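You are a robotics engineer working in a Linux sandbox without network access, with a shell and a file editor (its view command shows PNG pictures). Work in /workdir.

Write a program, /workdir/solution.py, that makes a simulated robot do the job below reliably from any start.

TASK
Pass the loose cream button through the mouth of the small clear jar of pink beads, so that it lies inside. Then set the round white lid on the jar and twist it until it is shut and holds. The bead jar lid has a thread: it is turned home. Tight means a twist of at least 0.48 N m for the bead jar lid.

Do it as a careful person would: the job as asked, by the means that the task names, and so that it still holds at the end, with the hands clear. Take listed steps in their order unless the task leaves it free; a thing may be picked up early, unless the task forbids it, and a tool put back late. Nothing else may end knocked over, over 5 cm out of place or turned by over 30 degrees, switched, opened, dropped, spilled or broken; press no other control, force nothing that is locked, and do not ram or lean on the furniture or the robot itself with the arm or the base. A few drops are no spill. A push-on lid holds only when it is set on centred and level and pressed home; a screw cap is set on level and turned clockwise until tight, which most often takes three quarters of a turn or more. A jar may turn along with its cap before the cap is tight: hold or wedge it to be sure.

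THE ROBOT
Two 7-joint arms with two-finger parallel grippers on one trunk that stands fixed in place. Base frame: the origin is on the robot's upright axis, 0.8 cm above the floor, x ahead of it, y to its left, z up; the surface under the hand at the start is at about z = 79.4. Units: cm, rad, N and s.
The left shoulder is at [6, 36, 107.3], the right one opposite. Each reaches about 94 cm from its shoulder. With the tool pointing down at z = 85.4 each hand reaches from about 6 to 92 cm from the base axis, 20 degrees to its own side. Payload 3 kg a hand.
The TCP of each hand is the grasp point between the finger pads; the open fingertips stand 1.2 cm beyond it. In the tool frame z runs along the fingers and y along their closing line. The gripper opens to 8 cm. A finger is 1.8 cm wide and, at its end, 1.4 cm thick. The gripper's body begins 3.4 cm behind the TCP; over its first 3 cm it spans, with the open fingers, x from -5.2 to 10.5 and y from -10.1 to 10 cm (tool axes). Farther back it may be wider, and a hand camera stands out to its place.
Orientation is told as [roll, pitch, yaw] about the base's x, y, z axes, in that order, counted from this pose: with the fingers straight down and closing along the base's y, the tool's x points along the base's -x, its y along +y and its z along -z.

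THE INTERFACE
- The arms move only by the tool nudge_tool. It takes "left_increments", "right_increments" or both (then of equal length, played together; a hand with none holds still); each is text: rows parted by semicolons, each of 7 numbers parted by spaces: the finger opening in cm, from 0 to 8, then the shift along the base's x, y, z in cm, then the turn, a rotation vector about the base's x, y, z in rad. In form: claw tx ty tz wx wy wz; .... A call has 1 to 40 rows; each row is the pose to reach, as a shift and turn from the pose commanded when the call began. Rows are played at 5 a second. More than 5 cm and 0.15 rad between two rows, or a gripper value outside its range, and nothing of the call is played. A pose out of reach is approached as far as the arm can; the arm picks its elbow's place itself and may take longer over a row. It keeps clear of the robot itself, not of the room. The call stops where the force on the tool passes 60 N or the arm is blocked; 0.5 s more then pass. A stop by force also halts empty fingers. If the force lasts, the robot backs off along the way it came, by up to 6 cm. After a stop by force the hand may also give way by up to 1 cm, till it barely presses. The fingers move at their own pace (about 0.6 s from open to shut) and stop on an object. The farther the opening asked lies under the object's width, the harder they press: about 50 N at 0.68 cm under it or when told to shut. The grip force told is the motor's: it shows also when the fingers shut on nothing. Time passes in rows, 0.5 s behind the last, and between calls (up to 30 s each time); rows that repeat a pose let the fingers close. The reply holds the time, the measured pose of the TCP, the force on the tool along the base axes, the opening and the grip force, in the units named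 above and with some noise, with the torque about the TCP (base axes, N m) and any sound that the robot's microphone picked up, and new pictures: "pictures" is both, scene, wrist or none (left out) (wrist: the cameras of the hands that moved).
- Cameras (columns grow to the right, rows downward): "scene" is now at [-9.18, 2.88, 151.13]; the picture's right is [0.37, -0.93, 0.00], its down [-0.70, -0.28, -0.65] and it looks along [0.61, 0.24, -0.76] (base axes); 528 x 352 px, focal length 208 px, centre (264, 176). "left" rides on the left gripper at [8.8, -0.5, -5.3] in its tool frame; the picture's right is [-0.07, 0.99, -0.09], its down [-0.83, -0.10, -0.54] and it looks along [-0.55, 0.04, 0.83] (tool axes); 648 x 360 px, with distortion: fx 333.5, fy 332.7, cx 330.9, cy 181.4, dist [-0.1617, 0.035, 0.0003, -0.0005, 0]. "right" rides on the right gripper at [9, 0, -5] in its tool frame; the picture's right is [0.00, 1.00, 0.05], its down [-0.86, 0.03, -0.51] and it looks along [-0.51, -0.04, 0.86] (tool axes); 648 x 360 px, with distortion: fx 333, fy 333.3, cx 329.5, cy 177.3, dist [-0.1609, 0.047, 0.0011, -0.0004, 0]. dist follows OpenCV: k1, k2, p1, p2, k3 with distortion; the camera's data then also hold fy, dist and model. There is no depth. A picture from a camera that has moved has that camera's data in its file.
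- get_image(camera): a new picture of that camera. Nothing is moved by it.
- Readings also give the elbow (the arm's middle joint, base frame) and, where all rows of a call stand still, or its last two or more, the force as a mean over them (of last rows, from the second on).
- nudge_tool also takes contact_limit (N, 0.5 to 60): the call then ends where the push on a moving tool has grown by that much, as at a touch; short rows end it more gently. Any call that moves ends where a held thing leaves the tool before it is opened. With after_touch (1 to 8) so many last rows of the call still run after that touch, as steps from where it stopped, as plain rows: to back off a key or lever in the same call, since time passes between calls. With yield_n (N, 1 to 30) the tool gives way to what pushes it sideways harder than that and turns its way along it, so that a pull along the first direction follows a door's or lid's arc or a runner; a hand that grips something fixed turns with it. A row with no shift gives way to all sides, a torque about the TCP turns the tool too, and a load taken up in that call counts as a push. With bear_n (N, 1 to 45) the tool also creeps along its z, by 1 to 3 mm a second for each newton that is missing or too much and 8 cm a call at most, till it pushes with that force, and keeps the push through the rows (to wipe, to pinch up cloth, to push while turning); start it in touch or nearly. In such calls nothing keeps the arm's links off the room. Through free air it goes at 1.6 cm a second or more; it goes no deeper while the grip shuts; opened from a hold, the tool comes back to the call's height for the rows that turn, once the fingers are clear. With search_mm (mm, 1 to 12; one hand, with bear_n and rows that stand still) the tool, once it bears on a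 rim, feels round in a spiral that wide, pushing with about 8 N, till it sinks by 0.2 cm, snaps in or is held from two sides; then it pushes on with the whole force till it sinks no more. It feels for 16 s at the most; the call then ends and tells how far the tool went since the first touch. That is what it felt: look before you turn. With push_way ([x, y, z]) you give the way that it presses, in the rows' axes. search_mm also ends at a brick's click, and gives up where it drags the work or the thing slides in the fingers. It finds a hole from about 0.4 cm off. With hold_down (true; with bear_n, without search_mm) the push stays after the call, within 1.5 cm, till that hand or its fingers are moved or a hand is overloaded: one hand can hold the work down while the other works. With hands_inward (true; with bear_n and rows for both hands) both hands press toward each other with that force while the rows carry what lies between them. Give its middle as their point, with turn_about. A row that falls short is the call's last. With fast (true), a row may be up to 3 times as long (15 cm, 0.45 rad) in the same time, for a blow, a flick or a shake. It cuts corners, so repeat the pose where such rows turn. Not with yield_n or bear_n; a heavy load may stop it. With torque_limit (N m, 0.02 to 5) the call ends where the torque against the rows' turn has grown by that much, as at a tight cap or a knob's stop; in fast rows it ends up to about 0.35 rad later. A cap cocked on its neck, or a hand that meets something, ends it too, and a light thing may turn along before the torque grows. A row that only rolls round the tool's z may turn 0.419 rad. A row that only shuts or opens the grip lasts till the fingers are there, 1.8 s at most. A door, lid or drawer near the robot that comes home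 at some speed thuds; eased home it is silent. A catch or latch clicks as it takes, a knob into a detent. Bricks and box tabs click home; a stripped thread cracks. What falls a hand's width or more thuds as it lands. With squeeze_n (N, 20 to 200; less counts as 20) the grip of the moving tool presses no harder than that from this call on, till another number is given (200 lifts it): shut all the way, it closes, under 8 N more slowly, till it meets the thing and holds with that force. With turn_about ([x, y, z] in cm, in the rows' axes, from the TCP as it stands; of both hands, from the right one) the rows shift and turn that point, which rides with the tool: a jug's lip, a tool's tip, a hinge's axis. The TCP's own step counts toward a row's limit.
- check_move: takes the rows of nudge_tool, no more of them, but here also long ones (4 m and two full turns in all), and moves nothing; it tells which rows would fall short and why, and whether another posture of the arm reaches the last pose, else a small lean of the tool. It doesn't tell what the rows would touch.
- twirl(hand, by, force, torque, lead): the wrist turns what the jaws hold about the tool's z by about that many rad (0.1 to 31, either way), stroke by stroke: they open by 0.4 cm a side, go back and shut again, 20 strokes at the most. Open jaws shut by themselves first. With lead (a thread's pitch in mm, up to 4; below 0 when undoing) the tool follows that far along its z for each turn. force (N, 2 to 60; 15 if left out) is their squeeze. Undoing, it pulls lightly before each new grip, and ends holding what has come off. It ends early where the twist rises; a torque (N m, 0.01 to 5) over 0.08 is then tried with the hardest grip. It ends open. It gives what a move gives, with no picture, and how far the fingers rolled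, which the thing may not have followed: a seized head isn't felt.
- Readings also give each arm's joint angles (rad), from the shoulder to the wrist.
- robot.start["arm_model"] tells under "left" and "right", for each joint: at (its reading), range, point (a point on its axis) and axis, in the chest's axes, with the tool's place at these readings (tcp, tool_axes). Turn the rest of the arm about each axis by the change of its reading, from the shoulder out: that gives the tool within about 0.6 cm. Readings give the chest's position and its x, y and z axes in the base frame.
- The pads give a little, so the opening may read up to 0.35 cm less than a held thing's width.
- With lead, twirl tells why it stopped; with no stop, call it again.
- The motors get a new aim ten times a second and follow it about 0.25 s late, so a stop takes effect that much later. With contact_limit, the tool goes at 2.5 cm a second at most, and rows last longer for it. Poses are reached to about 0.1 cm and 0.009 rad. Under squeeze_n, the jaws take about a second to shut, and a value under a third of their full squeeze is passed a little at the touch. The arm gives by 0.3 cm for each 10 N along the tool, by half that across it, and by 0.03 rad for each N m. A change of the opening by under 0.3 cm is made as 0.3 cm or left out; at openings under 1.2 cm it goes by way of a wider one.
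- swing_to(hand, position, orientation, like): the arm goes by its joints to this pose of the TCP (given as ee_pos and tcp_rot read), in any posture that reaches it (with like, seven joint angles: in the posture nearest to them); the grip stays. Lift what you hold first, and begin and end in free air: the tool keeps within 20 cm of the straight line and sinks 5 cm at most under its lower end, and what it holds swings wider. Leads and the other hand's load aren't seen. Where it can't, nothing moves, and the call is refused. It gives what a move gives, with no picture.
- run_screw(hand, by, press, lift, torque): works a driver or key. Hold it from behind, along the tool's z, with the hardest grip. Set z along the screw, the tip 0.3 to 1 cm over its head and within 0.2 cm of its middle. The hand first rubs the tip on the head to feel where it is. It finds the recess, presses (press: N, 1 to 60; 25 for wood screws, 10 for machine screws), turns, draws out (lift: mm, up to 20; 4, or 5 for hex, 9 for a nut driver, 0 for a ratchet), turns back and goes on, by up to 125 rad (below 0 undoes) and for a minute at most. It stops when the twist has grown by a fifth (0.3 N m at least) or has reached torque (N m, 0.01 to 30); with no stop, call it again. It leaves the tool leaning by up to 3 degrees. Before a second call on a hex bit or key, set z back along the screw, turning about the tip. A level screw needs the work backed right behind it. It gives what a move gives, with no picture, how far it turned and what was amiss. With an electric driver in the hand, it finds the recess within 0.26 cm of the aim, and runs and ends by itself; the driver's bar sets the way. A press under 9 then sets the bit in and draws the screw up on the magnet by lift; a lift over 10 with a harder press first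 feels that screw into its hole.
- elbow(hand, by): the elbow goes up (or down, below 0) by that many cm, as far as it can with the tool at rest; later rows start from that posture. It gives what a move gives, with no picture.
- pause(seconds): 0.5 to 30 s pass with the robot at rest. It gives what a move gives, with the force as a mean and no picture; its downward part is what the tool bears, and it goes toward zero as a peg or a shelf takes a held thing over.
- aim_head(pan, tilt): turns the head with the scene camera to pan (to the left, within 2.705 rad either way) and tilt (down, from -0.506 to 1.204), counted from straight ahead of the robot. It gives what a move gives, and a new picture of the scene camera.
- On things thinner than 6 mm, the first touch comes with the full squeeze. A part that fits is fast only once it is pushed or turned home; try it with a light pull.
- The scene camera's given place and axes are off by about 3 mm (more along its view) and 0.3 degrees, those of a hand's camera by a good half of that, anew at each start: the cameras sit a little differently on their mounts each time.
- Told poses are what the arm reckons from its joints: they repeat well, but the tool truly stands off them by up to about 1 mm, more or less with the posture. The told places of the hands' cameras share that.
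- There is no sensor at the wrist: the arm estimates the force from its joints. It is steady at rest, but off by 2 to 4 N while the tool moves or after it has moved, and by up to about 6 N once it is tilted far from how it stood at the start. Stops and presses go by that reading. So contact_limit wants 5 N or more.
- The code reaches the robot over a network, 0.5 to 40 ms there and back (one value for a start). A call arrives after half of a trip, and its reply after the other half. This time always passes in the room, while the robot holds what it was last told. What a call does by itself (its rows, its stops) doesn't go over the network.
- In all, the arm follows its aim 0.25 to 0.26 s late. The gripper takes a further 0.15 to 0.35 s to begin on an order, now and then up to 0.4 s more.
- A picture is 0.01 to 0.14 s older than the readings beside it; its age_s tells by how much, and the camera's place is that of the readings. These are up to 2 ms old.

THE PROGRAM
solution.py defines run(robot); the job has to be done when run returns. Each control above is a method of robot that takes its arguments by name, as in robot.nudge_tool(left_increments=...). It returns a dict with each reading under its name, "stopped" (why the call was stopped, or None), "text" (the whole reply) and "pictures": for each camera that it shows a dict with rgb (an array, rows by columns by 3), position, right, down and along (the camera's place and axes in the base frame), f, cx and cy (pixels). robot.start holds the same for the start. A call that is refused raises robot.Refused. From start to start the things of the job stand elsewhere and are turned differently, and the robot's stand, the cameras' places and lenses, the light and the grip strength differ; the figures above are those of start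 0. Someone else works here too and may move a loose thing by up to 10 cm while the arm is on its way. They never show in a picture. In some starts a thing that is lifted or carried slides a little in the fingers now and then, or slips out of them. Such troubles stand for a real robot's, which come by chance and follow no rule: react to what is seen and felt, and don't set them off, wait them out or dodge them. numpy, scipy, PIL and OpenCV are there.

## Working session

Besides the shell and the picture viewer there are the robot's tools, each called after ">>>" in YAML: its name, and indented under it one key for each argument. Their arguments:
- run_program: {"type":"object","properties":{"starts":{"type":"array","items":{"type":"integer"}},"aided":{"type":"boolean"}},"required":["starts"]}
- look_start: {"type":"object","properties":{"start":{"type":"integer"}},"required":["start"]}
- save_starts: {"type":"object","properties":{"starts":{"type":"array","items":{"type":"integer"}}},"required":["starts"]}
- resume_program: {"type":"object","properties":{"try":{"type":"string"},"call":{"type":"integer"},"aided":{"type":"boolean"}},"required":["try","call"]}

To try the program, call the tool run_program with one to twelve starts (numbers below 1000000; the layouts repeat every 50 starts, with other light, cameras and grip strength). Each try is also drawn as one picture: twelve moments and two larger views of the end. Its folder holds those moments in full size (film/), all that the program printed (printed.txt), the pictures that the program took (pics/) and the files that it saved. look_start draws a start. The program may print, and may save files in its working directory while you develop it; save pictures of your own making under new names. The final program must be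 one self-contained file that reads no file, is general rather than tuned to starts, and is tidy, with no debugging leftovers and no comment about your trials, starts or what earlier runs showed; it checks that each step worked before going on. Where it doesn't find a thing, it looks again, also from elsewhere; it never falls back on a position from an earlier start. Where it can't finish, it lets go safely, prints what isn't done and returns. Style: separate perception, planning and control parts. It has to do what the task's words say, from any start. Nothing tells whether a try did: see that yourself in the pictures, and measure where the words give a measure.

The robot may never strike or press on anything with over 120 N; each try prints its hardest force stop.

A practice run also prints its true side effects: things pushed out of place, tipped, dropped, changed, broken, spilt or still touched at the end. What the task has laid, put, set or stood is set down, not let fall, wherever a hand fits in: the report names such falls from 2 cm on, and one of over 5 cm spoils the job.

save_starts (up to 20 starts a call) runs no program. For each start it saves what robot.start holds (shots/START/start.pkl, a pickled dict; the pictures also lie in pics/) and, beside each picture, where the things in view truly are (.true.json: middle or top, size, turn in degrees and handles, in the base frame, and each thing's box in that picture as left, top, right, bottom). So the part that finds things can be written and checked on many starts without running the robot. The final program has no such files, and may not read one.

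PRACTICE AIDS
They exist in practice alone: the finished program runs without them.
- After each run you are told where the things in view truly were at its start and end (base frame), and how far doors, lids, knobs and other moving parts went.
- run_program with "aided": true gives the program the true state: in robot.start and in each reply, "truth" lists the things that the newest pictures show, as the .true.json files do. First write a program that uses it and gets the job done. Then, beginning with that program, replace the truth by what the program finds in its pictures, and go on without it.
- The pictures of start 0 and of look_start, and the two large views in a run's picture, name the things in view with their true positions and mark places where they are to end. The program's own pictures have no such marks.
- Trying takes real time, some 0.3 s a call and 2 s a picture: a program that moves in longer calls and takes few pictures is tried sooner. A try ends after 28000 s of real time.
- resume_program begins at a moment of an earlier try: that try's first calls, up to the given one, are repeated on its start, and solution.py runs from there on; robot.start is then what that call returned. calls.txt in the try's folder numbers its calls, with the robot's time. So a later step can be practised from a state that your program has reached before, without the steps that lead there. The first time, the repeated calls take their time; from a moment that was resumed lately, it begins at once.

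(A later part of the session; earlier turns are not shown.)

```bash
cd /workdir && cat runs/021_start2/printed.txt; echo ------; cat runs/021_start3/printed.txt | cut -c1-260
```

```text
   survey 81.94 [('button', array([65.8, 27.4])), ('lid', array([ 59.62, -15.15])), ('jar', array([66.8 ,  6.02])), ('glass', array([53.6, 22. ]))]
   mouth 0.49 [0.07 0.1 ]
   mouth 0.51 [0.05 0.16]
   locate jar err [ 0.03 -0.05] dia 5.3 [5.6, 5.6, 7.1] z 81.94 88.62 [82.0, 89.1] [0.1  0.12]
   locate button err [-0.02  0.06] dia 2.24 [2.4, 2.3, 0.4] z 81.94 82.27 [82.0, 82.4] [0.1  0.12]
   grasp left 1.97 -0.29 0.0
   in place button None
Setback in putting the button into the jar: the button is no longer under the fingers
   mouth 0.52 [ 0.02 -0.06]
   locate jar err [ 0.03 -0.07] dia 5.3 [5.6, 5.6, 7.1] z 81.94 88.62 [82.0, 89.1] [0.1  0.12]
   locate button err [ 0.01 -0.05] dia 2.24 [2.4, 2.3, 0.4] z 81.94 82.27 [82.0, 82.4] [0.1  0.12]
   check: left hand would fall short: row 9, 10, 11 (row 9: joint 7 at its end (1 is at the shoulder); short by 0.1 cm and 1.571 rad; another posture of the arm reaches t
   check: left hand would fall short: row 9, 10, 11, 12 (row 9: joint 7 at its end (1 is at the shoulder); short by 0.2 cm and 1.78 rad; another posture of the arm reache
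   check: left hand would fall short: row 9, 10, 11, 12, 13 (row 9: joint 7 at its end (1 is at the shoulder); short by 0.3 cm and 1.728 rad; another posture of the arm r
   grasp left 1.39 -0.68 0.0
   in place button [0.12 0.07]
   !! 105.9 ['stopped in row 20 (left hand): the held thing left the tool; the commanded pose is now the measured one']
Setback in putting the button into the jar: stopped in row 20 (left hand): the held thing left the tool; the commanded pose is now the measured one
   mouth 0.52 [0.01 0.01]
   locate jar err [ 0.02 -0.05] dia 5.3 [5.6, 5.6, 7.1] z 82.06 88.74 [82.0, 89.1] [0.1  0.12]
   button area 0.0
   mouth 0.52 [0.04 0.01]
   locate jar err [ 0.03 -0.06] dia 5.3 [5.6, 5.6, 7.1] z 82.06 88.74 [82.0, 89.1] [0.1  0.12]
   locate button err [-0.05  0.02] dia 2.22 [2.4, 2.3, 0.4] z 82.06 82.41 [82.0, 82.4] [0.1  0.12]
   grasp left -0.17 -2.18 0.35
   in place button [0.21 0.03]
   mouth 0.52 [0.01 0.03]
   locate jar err [ 0.03 -0.07] dia 5.3 [5.6, 5.6, 7.1] z 82.06 88.74 [82.0, 89.1] [0.1  0.12]
   in place jar [-0.33 -0.14]
   rim jar err [0.03 0.03] dia 5.3 [5.6, 5.6, 7.1] z 82.06 89.13 [82.0, 89.1] 82.06
   mouth 0.51 [0.   0.06]
   locate jar err [0.03 0.05] dia 5.3 [5.6, 5.6, 7.1] z 82.06 89.13 [82.0, 89.1] [0.1  0.12]
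   button area 0.96
   ok: putting the button into the jar 160.0
   locate lid err [-0.08  0.  ] dia 5.58 [5.6, 5.6, 1.3] z 82.06 83.28 [82.0, 83.3] [-0.02 -0.01]
   grasp right 1.99 0.44 0.0
   in place lid [-0.04 -0.04]
   mouth 0.49 [0.03 0.04]
   locate jar err [0.03 0.01] dia 5.65 [5.6, 5.6, 7.1] z 82.06 89.13 [82.0, 89.1] [-0.02 -0.01]
   in place jar [-0.05  0.32]
   touch [ 0.   -0.    0.07]
   felt round [ 0.13  0.07 -0.57] stopped in row 3 (right hand): it sank and bears again, or is held from two sides; the commanded pose is now the measured one
   shift [0.18299999833106995, 0.039000000804662704, 0.11800000071525574]
   lid below rim 0.65
   ok: setting the lid on the jar 226.8
   locate lid err [-0.1  -0.05] dia 5.54 [5.6, 5.6, 1.3] z 88.48 89.78 [88.5, 89.7] [-0.02 -0.01]
   stroke [ 0.08 -0.01 -0.17] [-0.1 -0.2 13.4]
   shift [0.1379999965429306, 0.02800000086426735, 0.08799999952316284]
   stroke [ 0.08 -0.14 -0.14] [ 1.9  1.7 13.8]
   shift [0.15199999511241913, 0.029999999329447746, 0.11999999731779099]
Setback in turning the lid home: the right hand falls short of its goal
   locate lid err [ 0.01 -0.05] dia 5.55 [5.6, 5.6, 1.3] z 88.17 89.47 [88.2, 89.5] [-0.02 -0.01]
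   lid below rim 0.95
   ok: turning the lid home 291.8
   locate lid err [ 0.03 -0.04] dia 5.55 [5.6, 5.6, 1.3] z 88.18 89.48 [88.2, 89.5] [-0.02 -0.01]
   plan 1.53 right [-2.17  1.22  0.45 86.05 -2.17 -0.87  0.33 89.68]
   in place lid [-0.06 -0.03]
0.08/0.28 0.09/0.23 0.14/0.21 0.18/0.13 0.18/0.29 0.28/0.30 0.38/0.32 0.37/0.32 0.32/0.31 0.32/0.19 0.46/0.21 0.52/0.24 0.42/0.38 0.44/0.43 0.51/0.38 5.46 5.48 49.9 [0.5 2.5 0.5]
0.47/0.41 0.47/0.35 0.49/0.46 0.68/0.65 0.81/0.84 5.46 5.48 50.1 [ 0.8  1.6 -1.3]
   shift [0.14499999582767487, 0.01600000075995922, 0.10899999737739563]
   in place lid [-0.1   0.01]
The lid is tightened with 0.81 N m.
   ok: tightening the lid 385.1
   ok: taking the hands away 395.1
The job is done.
------
   survey 80.91 [('button', array([27.77, 22.06])), ('lid', array([ 39.45, -27.6 ])), ('jar', array([27.13, -2.43])), ('glass', array([43.8, 44.4]))]
   mouth 0.45 [ 0.03 -0.03]
   mouth 0.57 [ 0.09 -0.  ]
   locate jar err [-0.02  0.07] dia 5.3 [5.5, 5.4, 6.9] z 80.91 87.59 [80.3, 87.3] [ 0.15 -0.04]
   locate button err [-0.04  0.1 ] dia 2.13 [2.3, 2.3, 0.4] z 80.91 81.24 [80.3, 80.7] [ 0.15 -0.04]
   grasp left 2.0 -0.57 0.0
   in place button [-0.31  0.15]
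Setback in putting the button into the jar: the left hand falls short of its goal
Setback in putting the button into the jar: the left hand falls short of its goal
   mouth 0.48 [0.07 0.03]
   mouth 0.6 [ 0.04 -0.09]
   locate jar err [0.02 0.05] dia 5.3 [5.5, 5.4, 6.9] z 80.37 87.05 [80.3, 87.3] [-0.04 -0.19]
   button area 0.0
   mouth 0.46 [ 0.04 -0.06]
   locate jar err [-0.01  0.07] dia 5.3 [5.5, 5.4, 6.9] z 80.37 87.05 [80.3, 87.3] [ 0.15 -0.04]
Setback in putting the button into the jar: the button is no longer where it was
   mouth 0.49 [ 0.1  -0.03]
   locate jar err [0.02 0.01] dia 5.3 [5.5, 5.4, 6.9] z 80.37 87.05 [80.3, 87.3] [-0.04 -0.19]
   button area 0.0
   survey 80.37 [('button', array([30.72, -0.18])), ('lid', array([ 39.45, -27.6 ])), ('jar', array([27.22, -2.49])), ('glass', array([43.8, 44.4]))]
   mouth 0.49 [0.11 0.01]
   locate jar err [0.03 0.03] dia 5.3 [5.5, 5.4, 6.9] z 80.37 87.05 [80.3, 87.3] [-0.04 -0.19]
   locate button err [-0.08 -0.01] dia 2.26 [2.3, 2.3, 0.4] z 80.37 80.72 [80.3, 80.7] [-0.04 -0.19]
   grasp right -0.95 0.59 0.5
   in place button [ 0.3  -0.08]
   mouth 0.49 [0.11 0.01]
   locate jar err [0.   0.03] dia 5.3 [5.5, 5.4, 6.9] z 80.37 87.05 [80.3, 87.3] [-0.04 -0.19]
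   in place jar [ 0.11 -0.43]
   rim jar err [-0.1  -0.07] dia 5.3 [5.5, 5.4, 6.9] z 80.37 87.3 [80.3, 87.3] 80.37194870902151
   mouth 0.48 [ 0.1 -0. ]
   locate jar err [-0.06 -0.03] dia 5.3 [5.5, 5.4, 6.9] z 80.37 87.3 [80.3, 87.3] [-0.04 -0.19]
   button area 1.1
   ok: putting the button into the jar 217.1
   locate lid err [-0.04 -0.02] dia 5.67 [5.5, 5.5, 1.3] z 80.37 81.59 [80.3, 81.6] [-0.04 -0.19]
   grasp right 1.99 0.32 0.0
   in place lid [ 0.36 -0.15]
   mouth 0.47 [ 0.12 -0.  ]
   locate jar err [-0.05 -0.05] dia 5.54 [5.5, 5.4, 6.9] z 80.37 87.3 [80.3, 87.3] [-0.04 -0.19]
   in place jar [-0.34 -0.19]
   touch [ 0.01  0.02 -0.62]
   shift [0.14900000393390656, 0.024000000208616257, 0.26499998569488525]
   lid below rim 0.64
   ok: setting the lid on the jar 267.4
   locate lid err [-0.03 -0.04] dia 5.71 [5.5, 5.5, 1.3] z 86.65 87.93 [86.7, 87.9] [-0.04 -0.19]
   stroke [ 0.03  0.   -0.17] [-3.3 -0.8 13.2]
   shift [0.14900000393390656, 0.04800000041723251, 0.1770000010728836]
   stroke [ 0.02 -0.05 -0.13] [ 1.6 -0.7 14.3]
   shift [0.12600000202655792, 0.061000000685453415, 0.28700000047683716]
   lid below rim 0.92
   ok: turning the lid home 328.3
   locate lid err [ 0.03 -0.06] dia 5.72 [5.5, 5.5, 1.3] z 86.37 87.65 [86.4, 87.6] [-0.04 -0.19]
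   plan 1.29 left [ 1.57  1.22  0.45 84.36  1.89 -0.87  0.33 87.86]
   in place lid [-0.    0.36]
0.08/0.06 0.07/-0.02 0.11/0.18 0.10/0.07 0.11/0.18 0.12/0.12 0.15/0.18 0.17/0.08 0.13/0.05 0.23/0.21 0.22/0.24 0.24/0.21 5.34 5.38 62.7 [-1.4 -3.1  0.3]
0.27/0.30 0.53/0.61 0.68/0.89 0.86/1.08 5.34 5.36 63.0 [-0.7 -2.3  0.4]
   shift [0.3179999887943268, 0.00800000037997961, 0.367000013589859]
   in place lid [0.04 0.38]
The lid is tightened with 0.86 N m.
   ok: tightening the lid 412.4
   ok: taking the hands away 422.0
The job is done.
```

```bash
cd /workdir && awk '$2>240 && $2<275' runs/021_start2/log.txt | cut -c1-520; echo; awk '$2>55 && $2<90' runs/021_start3/log.txt | cut -c1-600
```

```text
167 241.1 nudge r 3 [0. 0. 0. 0. 0. 0. 0.] {'squeeze_n': 40} -> [66.86  5.6  90.11] [0.   0.   2.17] [-0.9  1.   0.5] 5.48 [ 0.15  0.9   0.65  1.33 -0.56  1.1  -1.3 ]  [[66.9, 5.5, 89.1], [67.2, 5.8, 85.5], [66.9, 5.5, 85.5]] 
168 245.7 nudge r 20 [ 0.  0.  0.  0. -0. -0. -2.] {'bear_n': 15} -> [67.03  5.57 89.99] [ 0.   -0.    0.17] [ 0.9 -1.  16.1] 5.48 [ 0.38  0.81  0.3   1.34 -0.25  1.03  0.55]  [[67.0, 5.6, 89.0], [67.2, 5.9, 85.5], [67.0, 5.6, 85.5]] 
169 247.2 nudge r 5 [ 0.   -0.17  0.03  0.12  0.    0.   -0.5 ] {'bear_n': 15} -> [66.94  5.59 89.94] [ 0.    0.   -0.33] [-0.1 -0.2 13.4] 5.48 [ 0.45  0.79  0.21  1.35 -0.17  1.02  1.01]  [[66.9, 5.6, 88.9], [67.2, 5.9, 85.5], [66.9, 5.6, 85.5]] 
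172 250.3 nudge r 3 [5.53 0.   0.   0.   0.   0.   0.  ]  -> [66.97  5.6  89.92] [-0.    0.   -0.33] [-0.2  2.1 -0.6] 5.59 [ 0.45  0.79  0.2   1.35 -0.17  1.02  1.01]  [[66.9, 5.7, 88.9], [67.1, 5.9, 85.5], [66.9, 5.7, 85.5]] 
173 251.4 nudge r 3 [5.88 0.   0.   0.   0.   0.   0.  ]  -> [66.97  5.6  89.92] [-0.    0.   -0.33] [-0.5  2.  -0.8] 5.88 [ 0.45  0.79  0.2   1.35 -0.17  1.02  1.01]  [[66.9, 5.7, 88.9], [67.1, 5.9, 85.5], [66.9, 5.7, 85.5]] 
174 253.0 nudge r 3 [6.28 0.   0.   0.   0.   0.   0.  ]  -> [66.97  5.6  89.92] [-0.    0.   -0.33] [-0.5  2.  -0.7] 6.28 [ 0.45  0.79  0.2   1.35 -0.17  1.02  1.01]  [[66.9, 5.7, 88.9], [67.1, 5.9, 85.5], [66.9, 5.7, 85.5]] 
175 254.5 nudge r 3 [6.98 0.   0.   0.   0.   0.   0.  ]  -> [66.97  5.6  89.92] [-0.    0.   -0.33] [-0.4  2.  -0.6] 6.97 [ 0.45  0.79  0.2   1.35 -0.17  1.02  1.01]  [[66.9, 5.7, 88.9], [67.1, 5.9, 85.5], [66.9, 5.7, 85.5]] 
178 256.7 nudge r 3 [7.34 0.   0.   0.   0.   0.   0.  ]  -> [66.97  5.6  89.92] [-0.    0.   -0.33] [-0.4  2.  -0.7] 7.37 [ 0.45  0.79  0.2   1.35 -0.17  1.02  1.01]  [[66.9, 5.7, 88.9], [67.1, 5.9, 85.5], [66.9, 5.7, 85.5]] 
179 261.2 nudge r 20 [ 7.34 -0.07 -0.05  2.89  0.    0.    2.38]  -> [66.58  5.62 91.96] [-0.    0.01  2.06] [ 0.3  1.4 -0.9] 7.37 [ 0.19  0.83  0.58  1.34 -0.48  1.1  -1.22]  [[66.9, 5.7, 88.9], [67.2, 5.9, 85.5], [66.9, 5.7, 85.5]] 
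180 261.9 nudge r 1 [ 7.34  0.32 -0.07  0.85  0.    0.    0.12]  -> [66.95  5.49 92.71] [0.01 0.   2.16] [ 0.5  1.5 -0.7] 7.37 [ 0.18  0.84  0.6   1.32 -0.48  1.13 -1.33]  [[66.9, 5.7, 88.9], [67.2, 5.9, 85.5], [66.9, 5.7, 85.5]] 
181 263.6 nudge r 1 [ 7.34 -0.05  0.06 -2.8   0.   -0.    0.01] {'contact_limit': 10} -> [66.86  5.53 89.95] [ 0.   -0.01  2.17] [-0.3  1.3  0. ] 7.37 [ 0.18  0.87  0.59  1.34 -0.5   1.08 -1.33]  [[66.9, 5.7, 88.9], [67.2, 5.9, 85.5], [66.9, 5.7, 85.5]] 
182 265.3 nudge r 3 [0. 0. 0. 0. 0. 0. 0.] {'squeeze_n': 40} -> [66.85  5.53 89.94] [ 0.   -0.01  2.17] [-0.2  1.1  0. ] 5.48 [ 0.18  0.87  0.59  1.34 -0.49  1.08 -1.33]  [[66.8, 5.6, 88.9], [67.1, 5.9, 85.5], [66.8, 5.6, 85.5]] 
183 269.8 nudge r 20 [ 0.  0.  0.  0. -0. -0. -2.] {'bear_n': 15} -> [67.1   5.75 89.82] [-0.   -0.01  0.17] [ 0.7  0.6 13.5] 5.48 [ 0.44  0.8   0.23  1.35 -0.2   1.01  0.53]  [[67.2, 5.8, 88.8], [67.6, 6.0, 85.5], [67.2, 5.8, 85.5]] 
184 271.4 nudge r 5 [ 0.   -0.25 -0.22  0.12  0.    0.   -0.5 ] {'bear_n': 15} -> [66.93  5.39 89.8 ] [ 0.   -0.01 -0.33] [ 1.9  1.7 13.8] 5.48 [ 0.5   0.78  0.13  1.37 -0.12  1.    0.99]  [[67.0, 5.4, 88.8], [67.5, 5.4, 85.5], [67.0, 5.4, 85.6]] 
187 274.5 nudge r 3 [5.53 0.   0.   0.   0.   0.   0.  ]  -> [66.93  5.39 89.79] [ 0.   -0.01 -0.33] [-0.4  0.8 -0.4] 5.59 [ 0.5   0.78  0.13  1.37 -0.12  1.    0.99]  [[67.0, 5.4, 88.8], [67.5, 5.4, 85.5], [67.0, 5.4, 85.5]] 

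38 56.5 nudge l 3 [4. 0. 0. 0. 0. 0. 0.]  -> [22.82 -5.25 91.91] [ 0.    0.5  -2.63] [ 2.1 -0.6 -0.4] 4.0 [ 0.05  0.13  1.28  2.45 -0.76  0.97 -0.75]  [[39.6, -27.5, 81.0], [27.7, 22.0, 80.5], [27.2, -2.5, 83.8]] 
39 58.6 nudge l 8 [ 4.    2.52 22.73 -0.01  0.   -0.    0.49]  -> [25.32 17.42 91.96] [ 0.    0.5  -2.15] [ 1.8 -1.9  0.2] 4.0 [ 0.36 -0.62  0.78  3.01 -0.04  0.83 -1.13]  [[39.6, -27.5, 81.0], [27.7, 22.0, 80.5], [27.2, -2.5, 83.8]] 
43 63.1 nudge l 14 [ 4.    2.33  4.7  -0.32 -0.54 -0.12  1.54]  -> [27.68 22.16 91.54] [ 0.    0.   -0.56] [ 1.6 -0.9  0.8] 4.0 [-0.36 -1.4   1.27  3.03  1.25  1.43 -0.81]  [[39.6, -27.5, 81.0], [27.7, 22.0, 80.5], [27.2, -2.5, 83.8]] 
44 66.6 nudge l 2 [ 4.   -0.02 -0.06 -7.63 -0.   -0.   -0.01] {'contact_limit': 10} -> [27.57 22.07 83.95] [ 0.    0.   -0.57] [ 2.1 -1.6  0.4] 4.0 [-0.43 -1.31  1.63  3.03  1.6   1.31 -0.88]  [[39.6, -27.5, 81.0], [27.7, 22.0, 80.5], [27.2, -2.5, 83.8]] 
45 67.3 nudge l 1 [ 4.    0.09  0.03 -0.04 -0.   -0.    0.  ]  -> [27.69 22.11 83.95] [-0.01 -0.   -0.57] [ 2.1 -1.3  1.1] 4.0 [-0.43 -1.31  1.63  3.03  1.61  1.31 -0.89]  [[39.6, -27.5, 81.0], [27.7, 22.0, 80.5], [27.2, -2.5, 83.8]] 
48 72.5 nudge l 20 [ 4.   -0.02 -0.   -2.89  0.01 -0.    0.  ] {'contact_limit': 6.0} -> [27.69 22.09 81.58] [ 0.   -0.01 -0.57] [ 1.7 -1.9  1.2] 4.0 [-0.47 -1.28  1.74  3.01  1.71  1.26 -0.92] stopped in row 18 (left hand): the force on the tool changed by as much as was asked; the commanded pose now lies on the row's lin [[39.6, -27.5, 81.0], [27.7, 22.0, 80.5], [27.2, -2.5, 83.8]] 
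49 73.2 nudge l 1 [4.   0.   0.   0.08 0.   0.   0.  ]  -> [27.69 22.11 81.68] [ 0.   -0.01 -0.57] [ 1.6 -1.9  0.4] 4.0 [-0.47 -1.28  1.74  3.02  1.71  1.26 -0.91]  [[39.6, -27.5, 81.0], [27.7, 22.0, 80.5], [27.2, -2.5, 83.8]] 
50 76.0 nudge l 3 [0. 0. 0. 0. 0. 0. 0.] {'squeeze_n': 20} -> [27.69 22.11 81.69] [ 0.01 -0.   -0.57] [ 1.4 -1.8 -0.1] 2.16 [-0.47 -1.28  1.74  3.01  1.7   1.26 -0.91]  [[39.6, -27.5, 81.0], [27.7, 22.0, 80.5], [27.2, -2.5, 83.8]] 
51 77.3 nudge l 18 [  0.     3.82 -21.68   9.67   0.01   0.53   1.05]  -> [27.8  22.11 88.18] [-0.   -0.   -0.57] [ 0.7 -1.3 -1.4] 2.16 [-0.42 -1.72  1.54  3.04  1.56  1.73 -0.88]  [[39.6, -27.5, 81.0], [27.8, 22.0, 87.0], [27.2, -2.5, 83.8]] ['left hand out of reach, approached as far as the arm can: row 4 (row 4: joint 2, 4 at its end (1 is at the shoulder); short by 1.1 cm and 0.0 rad)']
52 78.4 nudge l 3 [0. 0. 0. 0. 0. 0. 0.]  -> [27.79 22.1  88.17] [-0.01 -0.   -0.57] [ 0.7 -1.2 -1.3] 2.16 [-0.42 -1.72  1.53  3.03  1.55  1.73 -0.88]  [[39.6, -27.5, 81.0], [27.8, 22.0, 87.0], [27.2, -2.5, 83.8]] 
53 79.5 nudge l 3 [ 0.   -0.1   0.01  2.91 -0.   -0.01  0.  ]  -> [27.74 22.03 91.1 ] [ 0.   -0.01 -0.57] [ 1.6  0.3 -0.2] 2.16 [-0.41 -1.59  1.36  3.03  1.37  1.61 -0.87]  [[39.6, -27.5, 81.0], [27.7, 22.0, 89.9], [27.2, -2.5, 83.8]] 
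54 81.7 nudge l 4 [ 0.   -0.05  0.08 -7.42  0.    0.   -0.  ] {'contact_limit': 10} -> [27.93 21.99 87.4 ] [ 0.01  0.   -0.57] [ 1.1 -0.6 -0.5] 2.16 [-0.41 -1.59  1.54  3.03  1.54  1.59 -0.87]  [[39.6, -27.5, 81.0], [27.9, 22.0, 86.2], [27.2, -2.5, 83.8]] ['left hand out of reach, approached as far as the arm can: row 3 (row 3: joint 4 at its end (1 is at the shoulder); short by 1.9 cm and 0.0 rad)']
55 84.0 nudge l 9 [ 0.    0.    0.   16.97 -0.    0.    0.  ]  -> [ 27.87  22.06 104.38] [-0.01 -0.   -0.57] [ 0.8 -1.4 -0.1] 2.16 [-0.5  -1.49  0.85  2.84  0.86  1.7  -0.85]  [[39.6, -27.5, 81.0], [27.9, 22.0, 103.3], [27.2, -2.5, 83.8]] 
56 86.1 swing l 1 []  -> [ 36.03  48.04 118.  ] [-0.01  0.   -0.  ] [ 0.  -2.2  0.4] 2.16 [-0.38 -0.75  0.    2.46  0.    1.44 -0.39]  [[39.6, -27.5, 81.0], [36.0, 48.1, 116.9], [27.2, -2.5, 83.8]] 
57 89.6 nudge r 15 [  8.    -4.97  42.37 -26.61   0.15   0.51  -0.55]  -> [30.96 -5.61 91.36] [ 0.    0.52 -0.56] [-0.1  0.4  0.7] 8.0 [-0.01 -0.1   0.73  2.61  0.73  0.93  0.73]  [[39.6, -27.5, 81.0], [36.0, 48.0, 116.9], [27.2, -2.5, 83.8]] 
```

```bash
cd /workdir && awk '$2>=275 && $2<293' runs/021_start2/log.txt | cut -c1-620; python - <<'E'
import pickle
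s=pickle.load(open('shots/0/start.pkl','rb')) if __import__('os').path.exists('shots/0/start.pkl') else None
import glob
if s is None: s=pickle.load(open(sorted(glob.glob('shots/*/start.pkl'))[0],'rb'))
for h in ('left','right'):
    print(h); 
    for k,v in s['arm_model'][h].items(): print(' ',k,v)
E
python dev/tr.py | head -40
```

```text
188 275.6 nudge r 3 [5.88 0.   0.   0.   0.   0.   0.  ]  -> [66.93  5.39 89.79] [ 0.   -0.01 -0.33] [-0.4  0.7 -0.4] 5.88 [ 0.5   0.78  0.13  1.37 -0.12  1.    0.99]  [[67.0, 5.4, 88.8], [67.5, 5.4, 85.5], [67.0, 5.4, 85.5]] 
189 277.0 nudge r 3 [6.28 0.   0.   0.   0.   0.   0.  ]  -> [66.93  5.39 89.79] [ 0.   -0.01 -0.33] [-0.4  0.8 -0.4] 6.28 [ 0.5   0.78  0.13  1.37 -0.12  1.    0.99]  [[67.0, 5.4, 88.8], [67.5, 5.4, 85.5], [67.0, 5.4, 85.5]] 
190 278.3 nudge r 3 [6.98 0.   0.   0.   0.   0.   0.  ]  -> [66.93  5.39 89.79] [ 0.   -0.01 -0.33] [-0.4  0.8 -0.4] 6.97 [ 0.5   0.78  0.13  1.37 -0.12  1.    0.99]  [[67.0, 5.4, 88.8], [67.5, 5.4, 85.5], [67.0, 5.4, 85.5]] 
193 280.3 nudge r 2 [ 6.98 -0.03  0.16  2.08  0.    0.01  0.  ]  -> [66.6   5.53 90.83] [ 0.    0.01 -0.33] [-0.5  1.2 -0.6] 6.97 [ 0.49  0.76  0.14  1.36 -0.1   1.03  0.98]  [[67.0, 5.4, 88.8], [67.5, 5.4, 85.5], [67.0, 5.4, 85.5]] 
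194 282.6 nudge r 9 [ 6.98  2.73 -4.4   2.21  0.3   0.4  -0.63]  -> [69.37  1.08 93.08] [ 0.    0.5  -0.97] [-0.3  1.1 -0.6] 6.97 [0.27 0.81 0.22 1.27 0.36 1.19 1.25]  [[67.0, 5.4, 88.8], [67.5, 5.4, 85.5], [67.0, 5.4, 85.5]] 
197 285.4 nudge r 5 [ 6.98 -2.35  4.26 -1.21 -0.41 -0.28  0.  ]  -> [66.99  5.41 91.86] [ 0.    0.   -0.97] [-0.5  0.8  0.4] 6.97 [ 0.58  0.75  0.02  1.35 -0.01  1.04  1.57]  [[67.0, 5.4, 88.8], [67.5, 5.4, 85.5], [67.0, 5.4, 85.5]] 
198 288.1 nudge r 3 [1.5 0.  0.  0.  0.  0.  0. ]  -> [67.    5.38 91.85] [ 0.    0.   -0.97] [-0.2  0.4  0.4] 1.47 [ 0.58  0.75  0.02  1.35 -0.01  1.04  1.57]  [[67.0, 5.4, 88.8], [67.5, 5.4, 85.5], [67.0, 5.4, 85.5]] 
199 291.1 nudge r 20 [ 1.5   0.01 -0.03 -2.98 -0.   -0.    0.  ] {'contact_limit': 6.0} -> [67.05  5.39 90.68] [ 0.    0.   -0.97] [0.8 0.7 0.8] 1.47 [ 0.58  0.77  0.02  1.35 -0.01  1.02  1.57] stopped in row 12 (right hand): the force on the tool changed by as much as was asked; the commanded pose now lies on the row's li [[67.0, 5.4, 88.8], [67.5, 5.4, 85.5], [67.0, 5.4, 85.5]] 
200 291.8 nudge r 1 [1.5 0.  0.  1.  0.  0.  0. ]  -> [67.02  5.36 91.63] [ 0.    0.   -0.97] [-1.2  1.1 -1.7] 1.47 [ 0.58  0.75  0.02  1.35 -0.01  1.04  1.57]  [[67.0, 5.4, 88.8], [67.5, 5.4, 85.5], [67.0, 5.4, 85.5]] 
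left
  at [0.16476, -0.39252, 0.1501, 2.33804, 0.06126, 1.19241, 0.28082]
  range [[-2.86234, 2.86234], [-1.72788, 1.72788], [-2.86234, 2.86234], [0.10472, 3.03687], [-2.86234, 2.86234], [-0.57596, 3.12414], [-3.64774, 2.07694]]
  point [[6.0, 36.0, 0.0], [6.0, 36.0, 0.0], [-5.92, 37.98, 29.2], [1.31, 35.53, 32.32], [38.38, 24.31, 25.8], [38.38, 24.31, 25.8], [46.84, 21.87, 15.1]]
  axis [[0.0, 0.0, -1.0], [0.164, 0.9865, 0.0], [0.3773, -0.0627, -0.924], [0.2985, 0.9527, 0.0572], [-0.893, 0.2576, 0.3691], [0.2773, 0.9608, 0.0002], [-0.0004, -0.0001, 1.0]]
  slides [False, False, False, False, False, False, False]
  tcp [46.84, 21.87, 5.1]
  tool_axes [[-1.0, 0.0002, -0.0004], [0.0002, 1.0, 0.0001], [0.0004, 0.0001, -1.0]]
right
  at [0.10088, -0.07871, 0.09041, 2.24659, 0.0089, 0.97442, 0.18466]
  range [[-2.86234, 2.86234], [-1.72788, 1.72788], [-2.86234, 2.86234], [0.10472, 3.03687], [-2.86234, 2.86234], [-0.57596, 3.12414], [-3.64774, 2.07694]]
  point [[6.0, -36.0, 0.0], [6.0, -36.0, 0.0], [3.53, -36.25, 31.5], [11.6, -34.68, 32.15], [47.35, -27.88, 17.37], [47.35, -27.88, 17.37], [55.99, -26.25, 6.67]]
  axis [[0.0, 0.0, 1.0], [-0.1007, 0.9949, 0.0], [-0.0783, -0.0079, 0.9969], [-0.1899, 0.9818, -0.0071], [0.8126, 0.1531, -0.5624], [-0.185, 0.9827, 0.0003], [-0.0009, 0.0001, -1.0]]
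  slides [False, False, False, False, False, False, False]
  tcp [55.98, -26.25, -3.33]
  tool_axes [[-1.0, -0.0013, 0.0009], [-0.0013, 1.0, 0.0001], [-0.0009, 0.0001, -1.0]]
0 [59.5 -2.3] B {'L': 65, 'R': 87} L {'L': 76, 'R': 63} feet 0.0 0.0 ['tumbler h9 d22 j52']
1 [62.2 -8.4] B {'L': 71, 'R': 65} L {'L': 76, 'R': 62} feet 0.0 0.0 []
2 [66.7  5.7] B {'L': 67, 'R': 87} L {'L': 74, 'R': 73} feet 0.0 0.0 ['tumbler h9 d12 j20']
3 [27.2 -2.5] B {'L': 43, 'R': 61} L {'L': 71, 'R': 39} feet 0.0 0.0 []
4 [ 42.4 -18.5] B {'L': 72, 'R': 44} L {'L': 93, 'R': 40} feet 0.0 0.0 ['tumbler h9 d15 j21']
5 [ 46.7 -10.3] B {'L': 63, 'R': 57} L {'L': 74, 'R': 48} feet 0.0 0.0 ['tumbler h9 d19 j26']
6 [51.5 -0.1] B {'L': 61, 'R': 57} L {'L': 70, 'R': 57} feet 0.0 0.0 ['tumbler h10 d12 j27']
7 missing
8 [42.3 -5.1] B {'L': 65, 'R': 66} L {'L': 72, 'R': 57} feet 0.0 0.0 ['tumbler h9 d18 j28']
9 [53.9  1.4] B {'L': 59, 'R': 89} L {'L': 67, 'R': 60} feet 0.0 0.0 ['tumbler h9 d20 j51']
10 [38.4 -4. ] B {'L': 51, 'R': 73} L {'L': 72, 'R': 55} feet 0.0 0.0 ['tumbler h9 d15 j44']
11 [52.9  6.4] B {'L': 59, 'R': 82} L {'L': 76, 'R': 64} feet 0.0 0.0 ['tumbler h9 d17 j33']
12 [49.1 11.3] B {'L': 49, 'R': 81} L {'L': 70, 'R': 63} feet 0.0 0.0 []
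13 [62.3  0.2] B {'L': 66, 'R': 66} L {'L': 69, 'R': 66} feet 0.0 0.0 ['tumbler h10 d11 j29']
14 [60.9 17.9] B {'L': 69, 'R': 76} L {'L': 79, 'R': 76} feet 0.0 0.0 []
15 [46.6 -6.7] B {'L': 58, 'R': 83} L {'L': 67, 'R': 51} feet 0.0 0.0 ['tumbler h9 d16 j47']
16 [57.7 -0.7] B {'L': 63, 'R': 77} L {'L': 77, 'R': 62} feet 0.0 0.0 []
17 [ 44.2 -16.5] B {'L': 64, 'R': 63} L {'L': 64, 'R': 52} feet 0.0 0.0 ['tumbler h10 d19 j48']
18 [48.5 16.5] B {'L': 48, 'R': 83} L {'L': 72, 'R': 67} feet 0.0 0.0 ['tumbler h9 d15 j30']
19 missing
20 [60.3 15.6] B {'L': 67, 'R': 76} L {'L': 75, 'R': 74} feet 0.0 0.0 []
21 [50.6 -1.3] B {'L': 58, 'R': 78} L {'L': 66, 'R': 60} feet 0.0 0.0 ['tumbler h9 d15 j44']
22 [54.  16.4] B {'L': 57, 'R': 71} L {'L': 66, 'R': 71} feet 0.0 0.0 ['tumbler h10 d23 j23']
23 [58.2 -1.3] B {'L': 64, 'R': 76} L {'L': 74, 'R': 62} feet 0.0 0.0 []
24 [ 51.5 -11. ] B {'L': 65, 'R': 74} L {'L': 76, 'R': 65} feet 0.0 0.0 ['month stamp  h2 d35 j49']
25 missing
26 [52.2 14.1] B {'L': 55, 'R': 78} L {'L': 72, 'R': 68} feet 0.0 0.0 []
27 [53.5 -5.6] B {'L': 77, 'R': 57} L {'L': 83, 'R': 56} feet 0.0 0.0 ['tumbler h10 d19 j19']
28 [41.4 20.3] B {'L': 39, 'R': 66} L {'L': 73, 'R': 66} feet 0.0 0.0 []
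29 [52.6 11.8] B {'L': 62, 'R': 75} L {'L': 86, 'R': 66} feet 0.0 0.0 ['tumbler h9 d15 j17']
30 [64.6 26.5] B {'L': 59, 'R': 85} L {'L': 68, 'R': 85} feet 0.0 0.0 ['tumbler h10 d16 j16']
31 [48.9 12.8] B {'L': 48, 'R': 77} L {'L': 73, 'R': 64} feet 0.0 0.0 []
32 [53.4  6.2] B {'L': 55, 'R': 81} L {'L': 64, 'R': 63} feet 0.0 0.0 []
33 missing
34 [ 43.7 -11.4] B {'L': 60, 'R': 67} L {'L': 77, 'R': 51} feet 0.0 0.1 ['tumbler h9 d19 j44']
35 [48.9  8.4] B {'L': 56, 'R': 85} L {'L': 70, 'R': 65} feet 0.0 0.0 ['tumbler h9 d17 j36']
```

```bash
cd /workdir && cat > dev/short.py <<'E'
import re,sys,glob,numpy as np
np.set_printoptions(precision=2,suppress=True,linewidth=200)
for f in sorted(glob.glob(f'runs/{sys.argv[1]}/log.txt')):
    last={}; prev={}
    for l in open(f):
        p=l.split(None,5)
        if p[2] not in('nudge','swing'): continue
        ar=re.findall(r'\[([-\d\. e]*)\]',l)
        row=np.array(ar[0].split(),float); pos=np.array(ar[1].split(),float)
        h=p[3]
        if h in last and len(row)==7 and 'stopped' not in l:
            err=pos-last[h]-row[1:4]
            if np.linalg.norm(err)>float(sys.argv[2]): print(f.split('/')[1],p[0],p[1],h,'rows',p[4],row,'err',err,'bear' in l,'prev',prev.get(h),'REACH' if 'out of reach' in l else '')
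        last[h]=pos
        if len(row)==7 and (np.any(row[1:]) or 'bear' in l): prev[h]='bear' if 'bear' in l else 'stop' if 'stopped' in l else 'plain'
E
python dev/short.py '02*' 0.35
```

```text
021_start2 179 261.2 r rows 20 [ 7.34 -0.07 -0.05  2.89  0.    0.    2.38] err [-0.32  0.07 -0.85] False prev bear 
021_start2 183 269.8 r rows 20 [ 0.  0.  0.  0. -0. -0. -2.] err [ 0.25  0.22 -0.12] True prev plain 
021_start2 193 280.3 r rows 2 [ 6.98 -0.03  0.16  2.08  0.    0.01  0.  ] err [-0.3  -0.02 -1.04] False prev bear 
021_start3 51 77.3 l rows 18 [  0.     3.82 -21.68   9.67   0.01   0.53   1.05] err [-3.71 21.68 -3.18] False prev plain REACH
021_start3 54 81.7 l rows 4 [ 0.   -0.05  0.08 -7.42  0.    0.   -0.  ] err [ 0.24 -0.12  3.72] False prev plain REACH
021_start3 203 303.0 r rows 20 [ 7.51  0.01 -0.01  3.   -0.   -0.    2.38] err [-0.13 -0.21 -0.54] False prev bear 
021_start3 217 322.6 r rows 2 [ 6.84 -0.01  0.06  2.1  -0.    0.   -0.  ] err [-0.1  -0.16 -0.58] False prev bear 
021_start4 122 180.0 r rows 20 [ 7.23 -0.05 -0.03  3.01 -0.01  0.    2.37] err [-0.28 -0.07 -0.66] False prev bear 
021_start4 136 199.4 r rows 2 [ 6.92 -0.08  0.09  2.09  0.    0.    0.  ] err [-0.21 -0.09 -0.64] False prev bear 
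021_start6 146 217.1 r rows 20 [ 7.22  0.01 -0.05  3.02  0.    0.    2.38] err [-0.23 -0.08 -0.75] False prev bear 
021_start6 160 237.2 r rows 2 [ 6.89 -0.05  0.05  2.16  0.    0.   -0.  ] err [-0.2  -0.08 -0.78] False prev bear 
```

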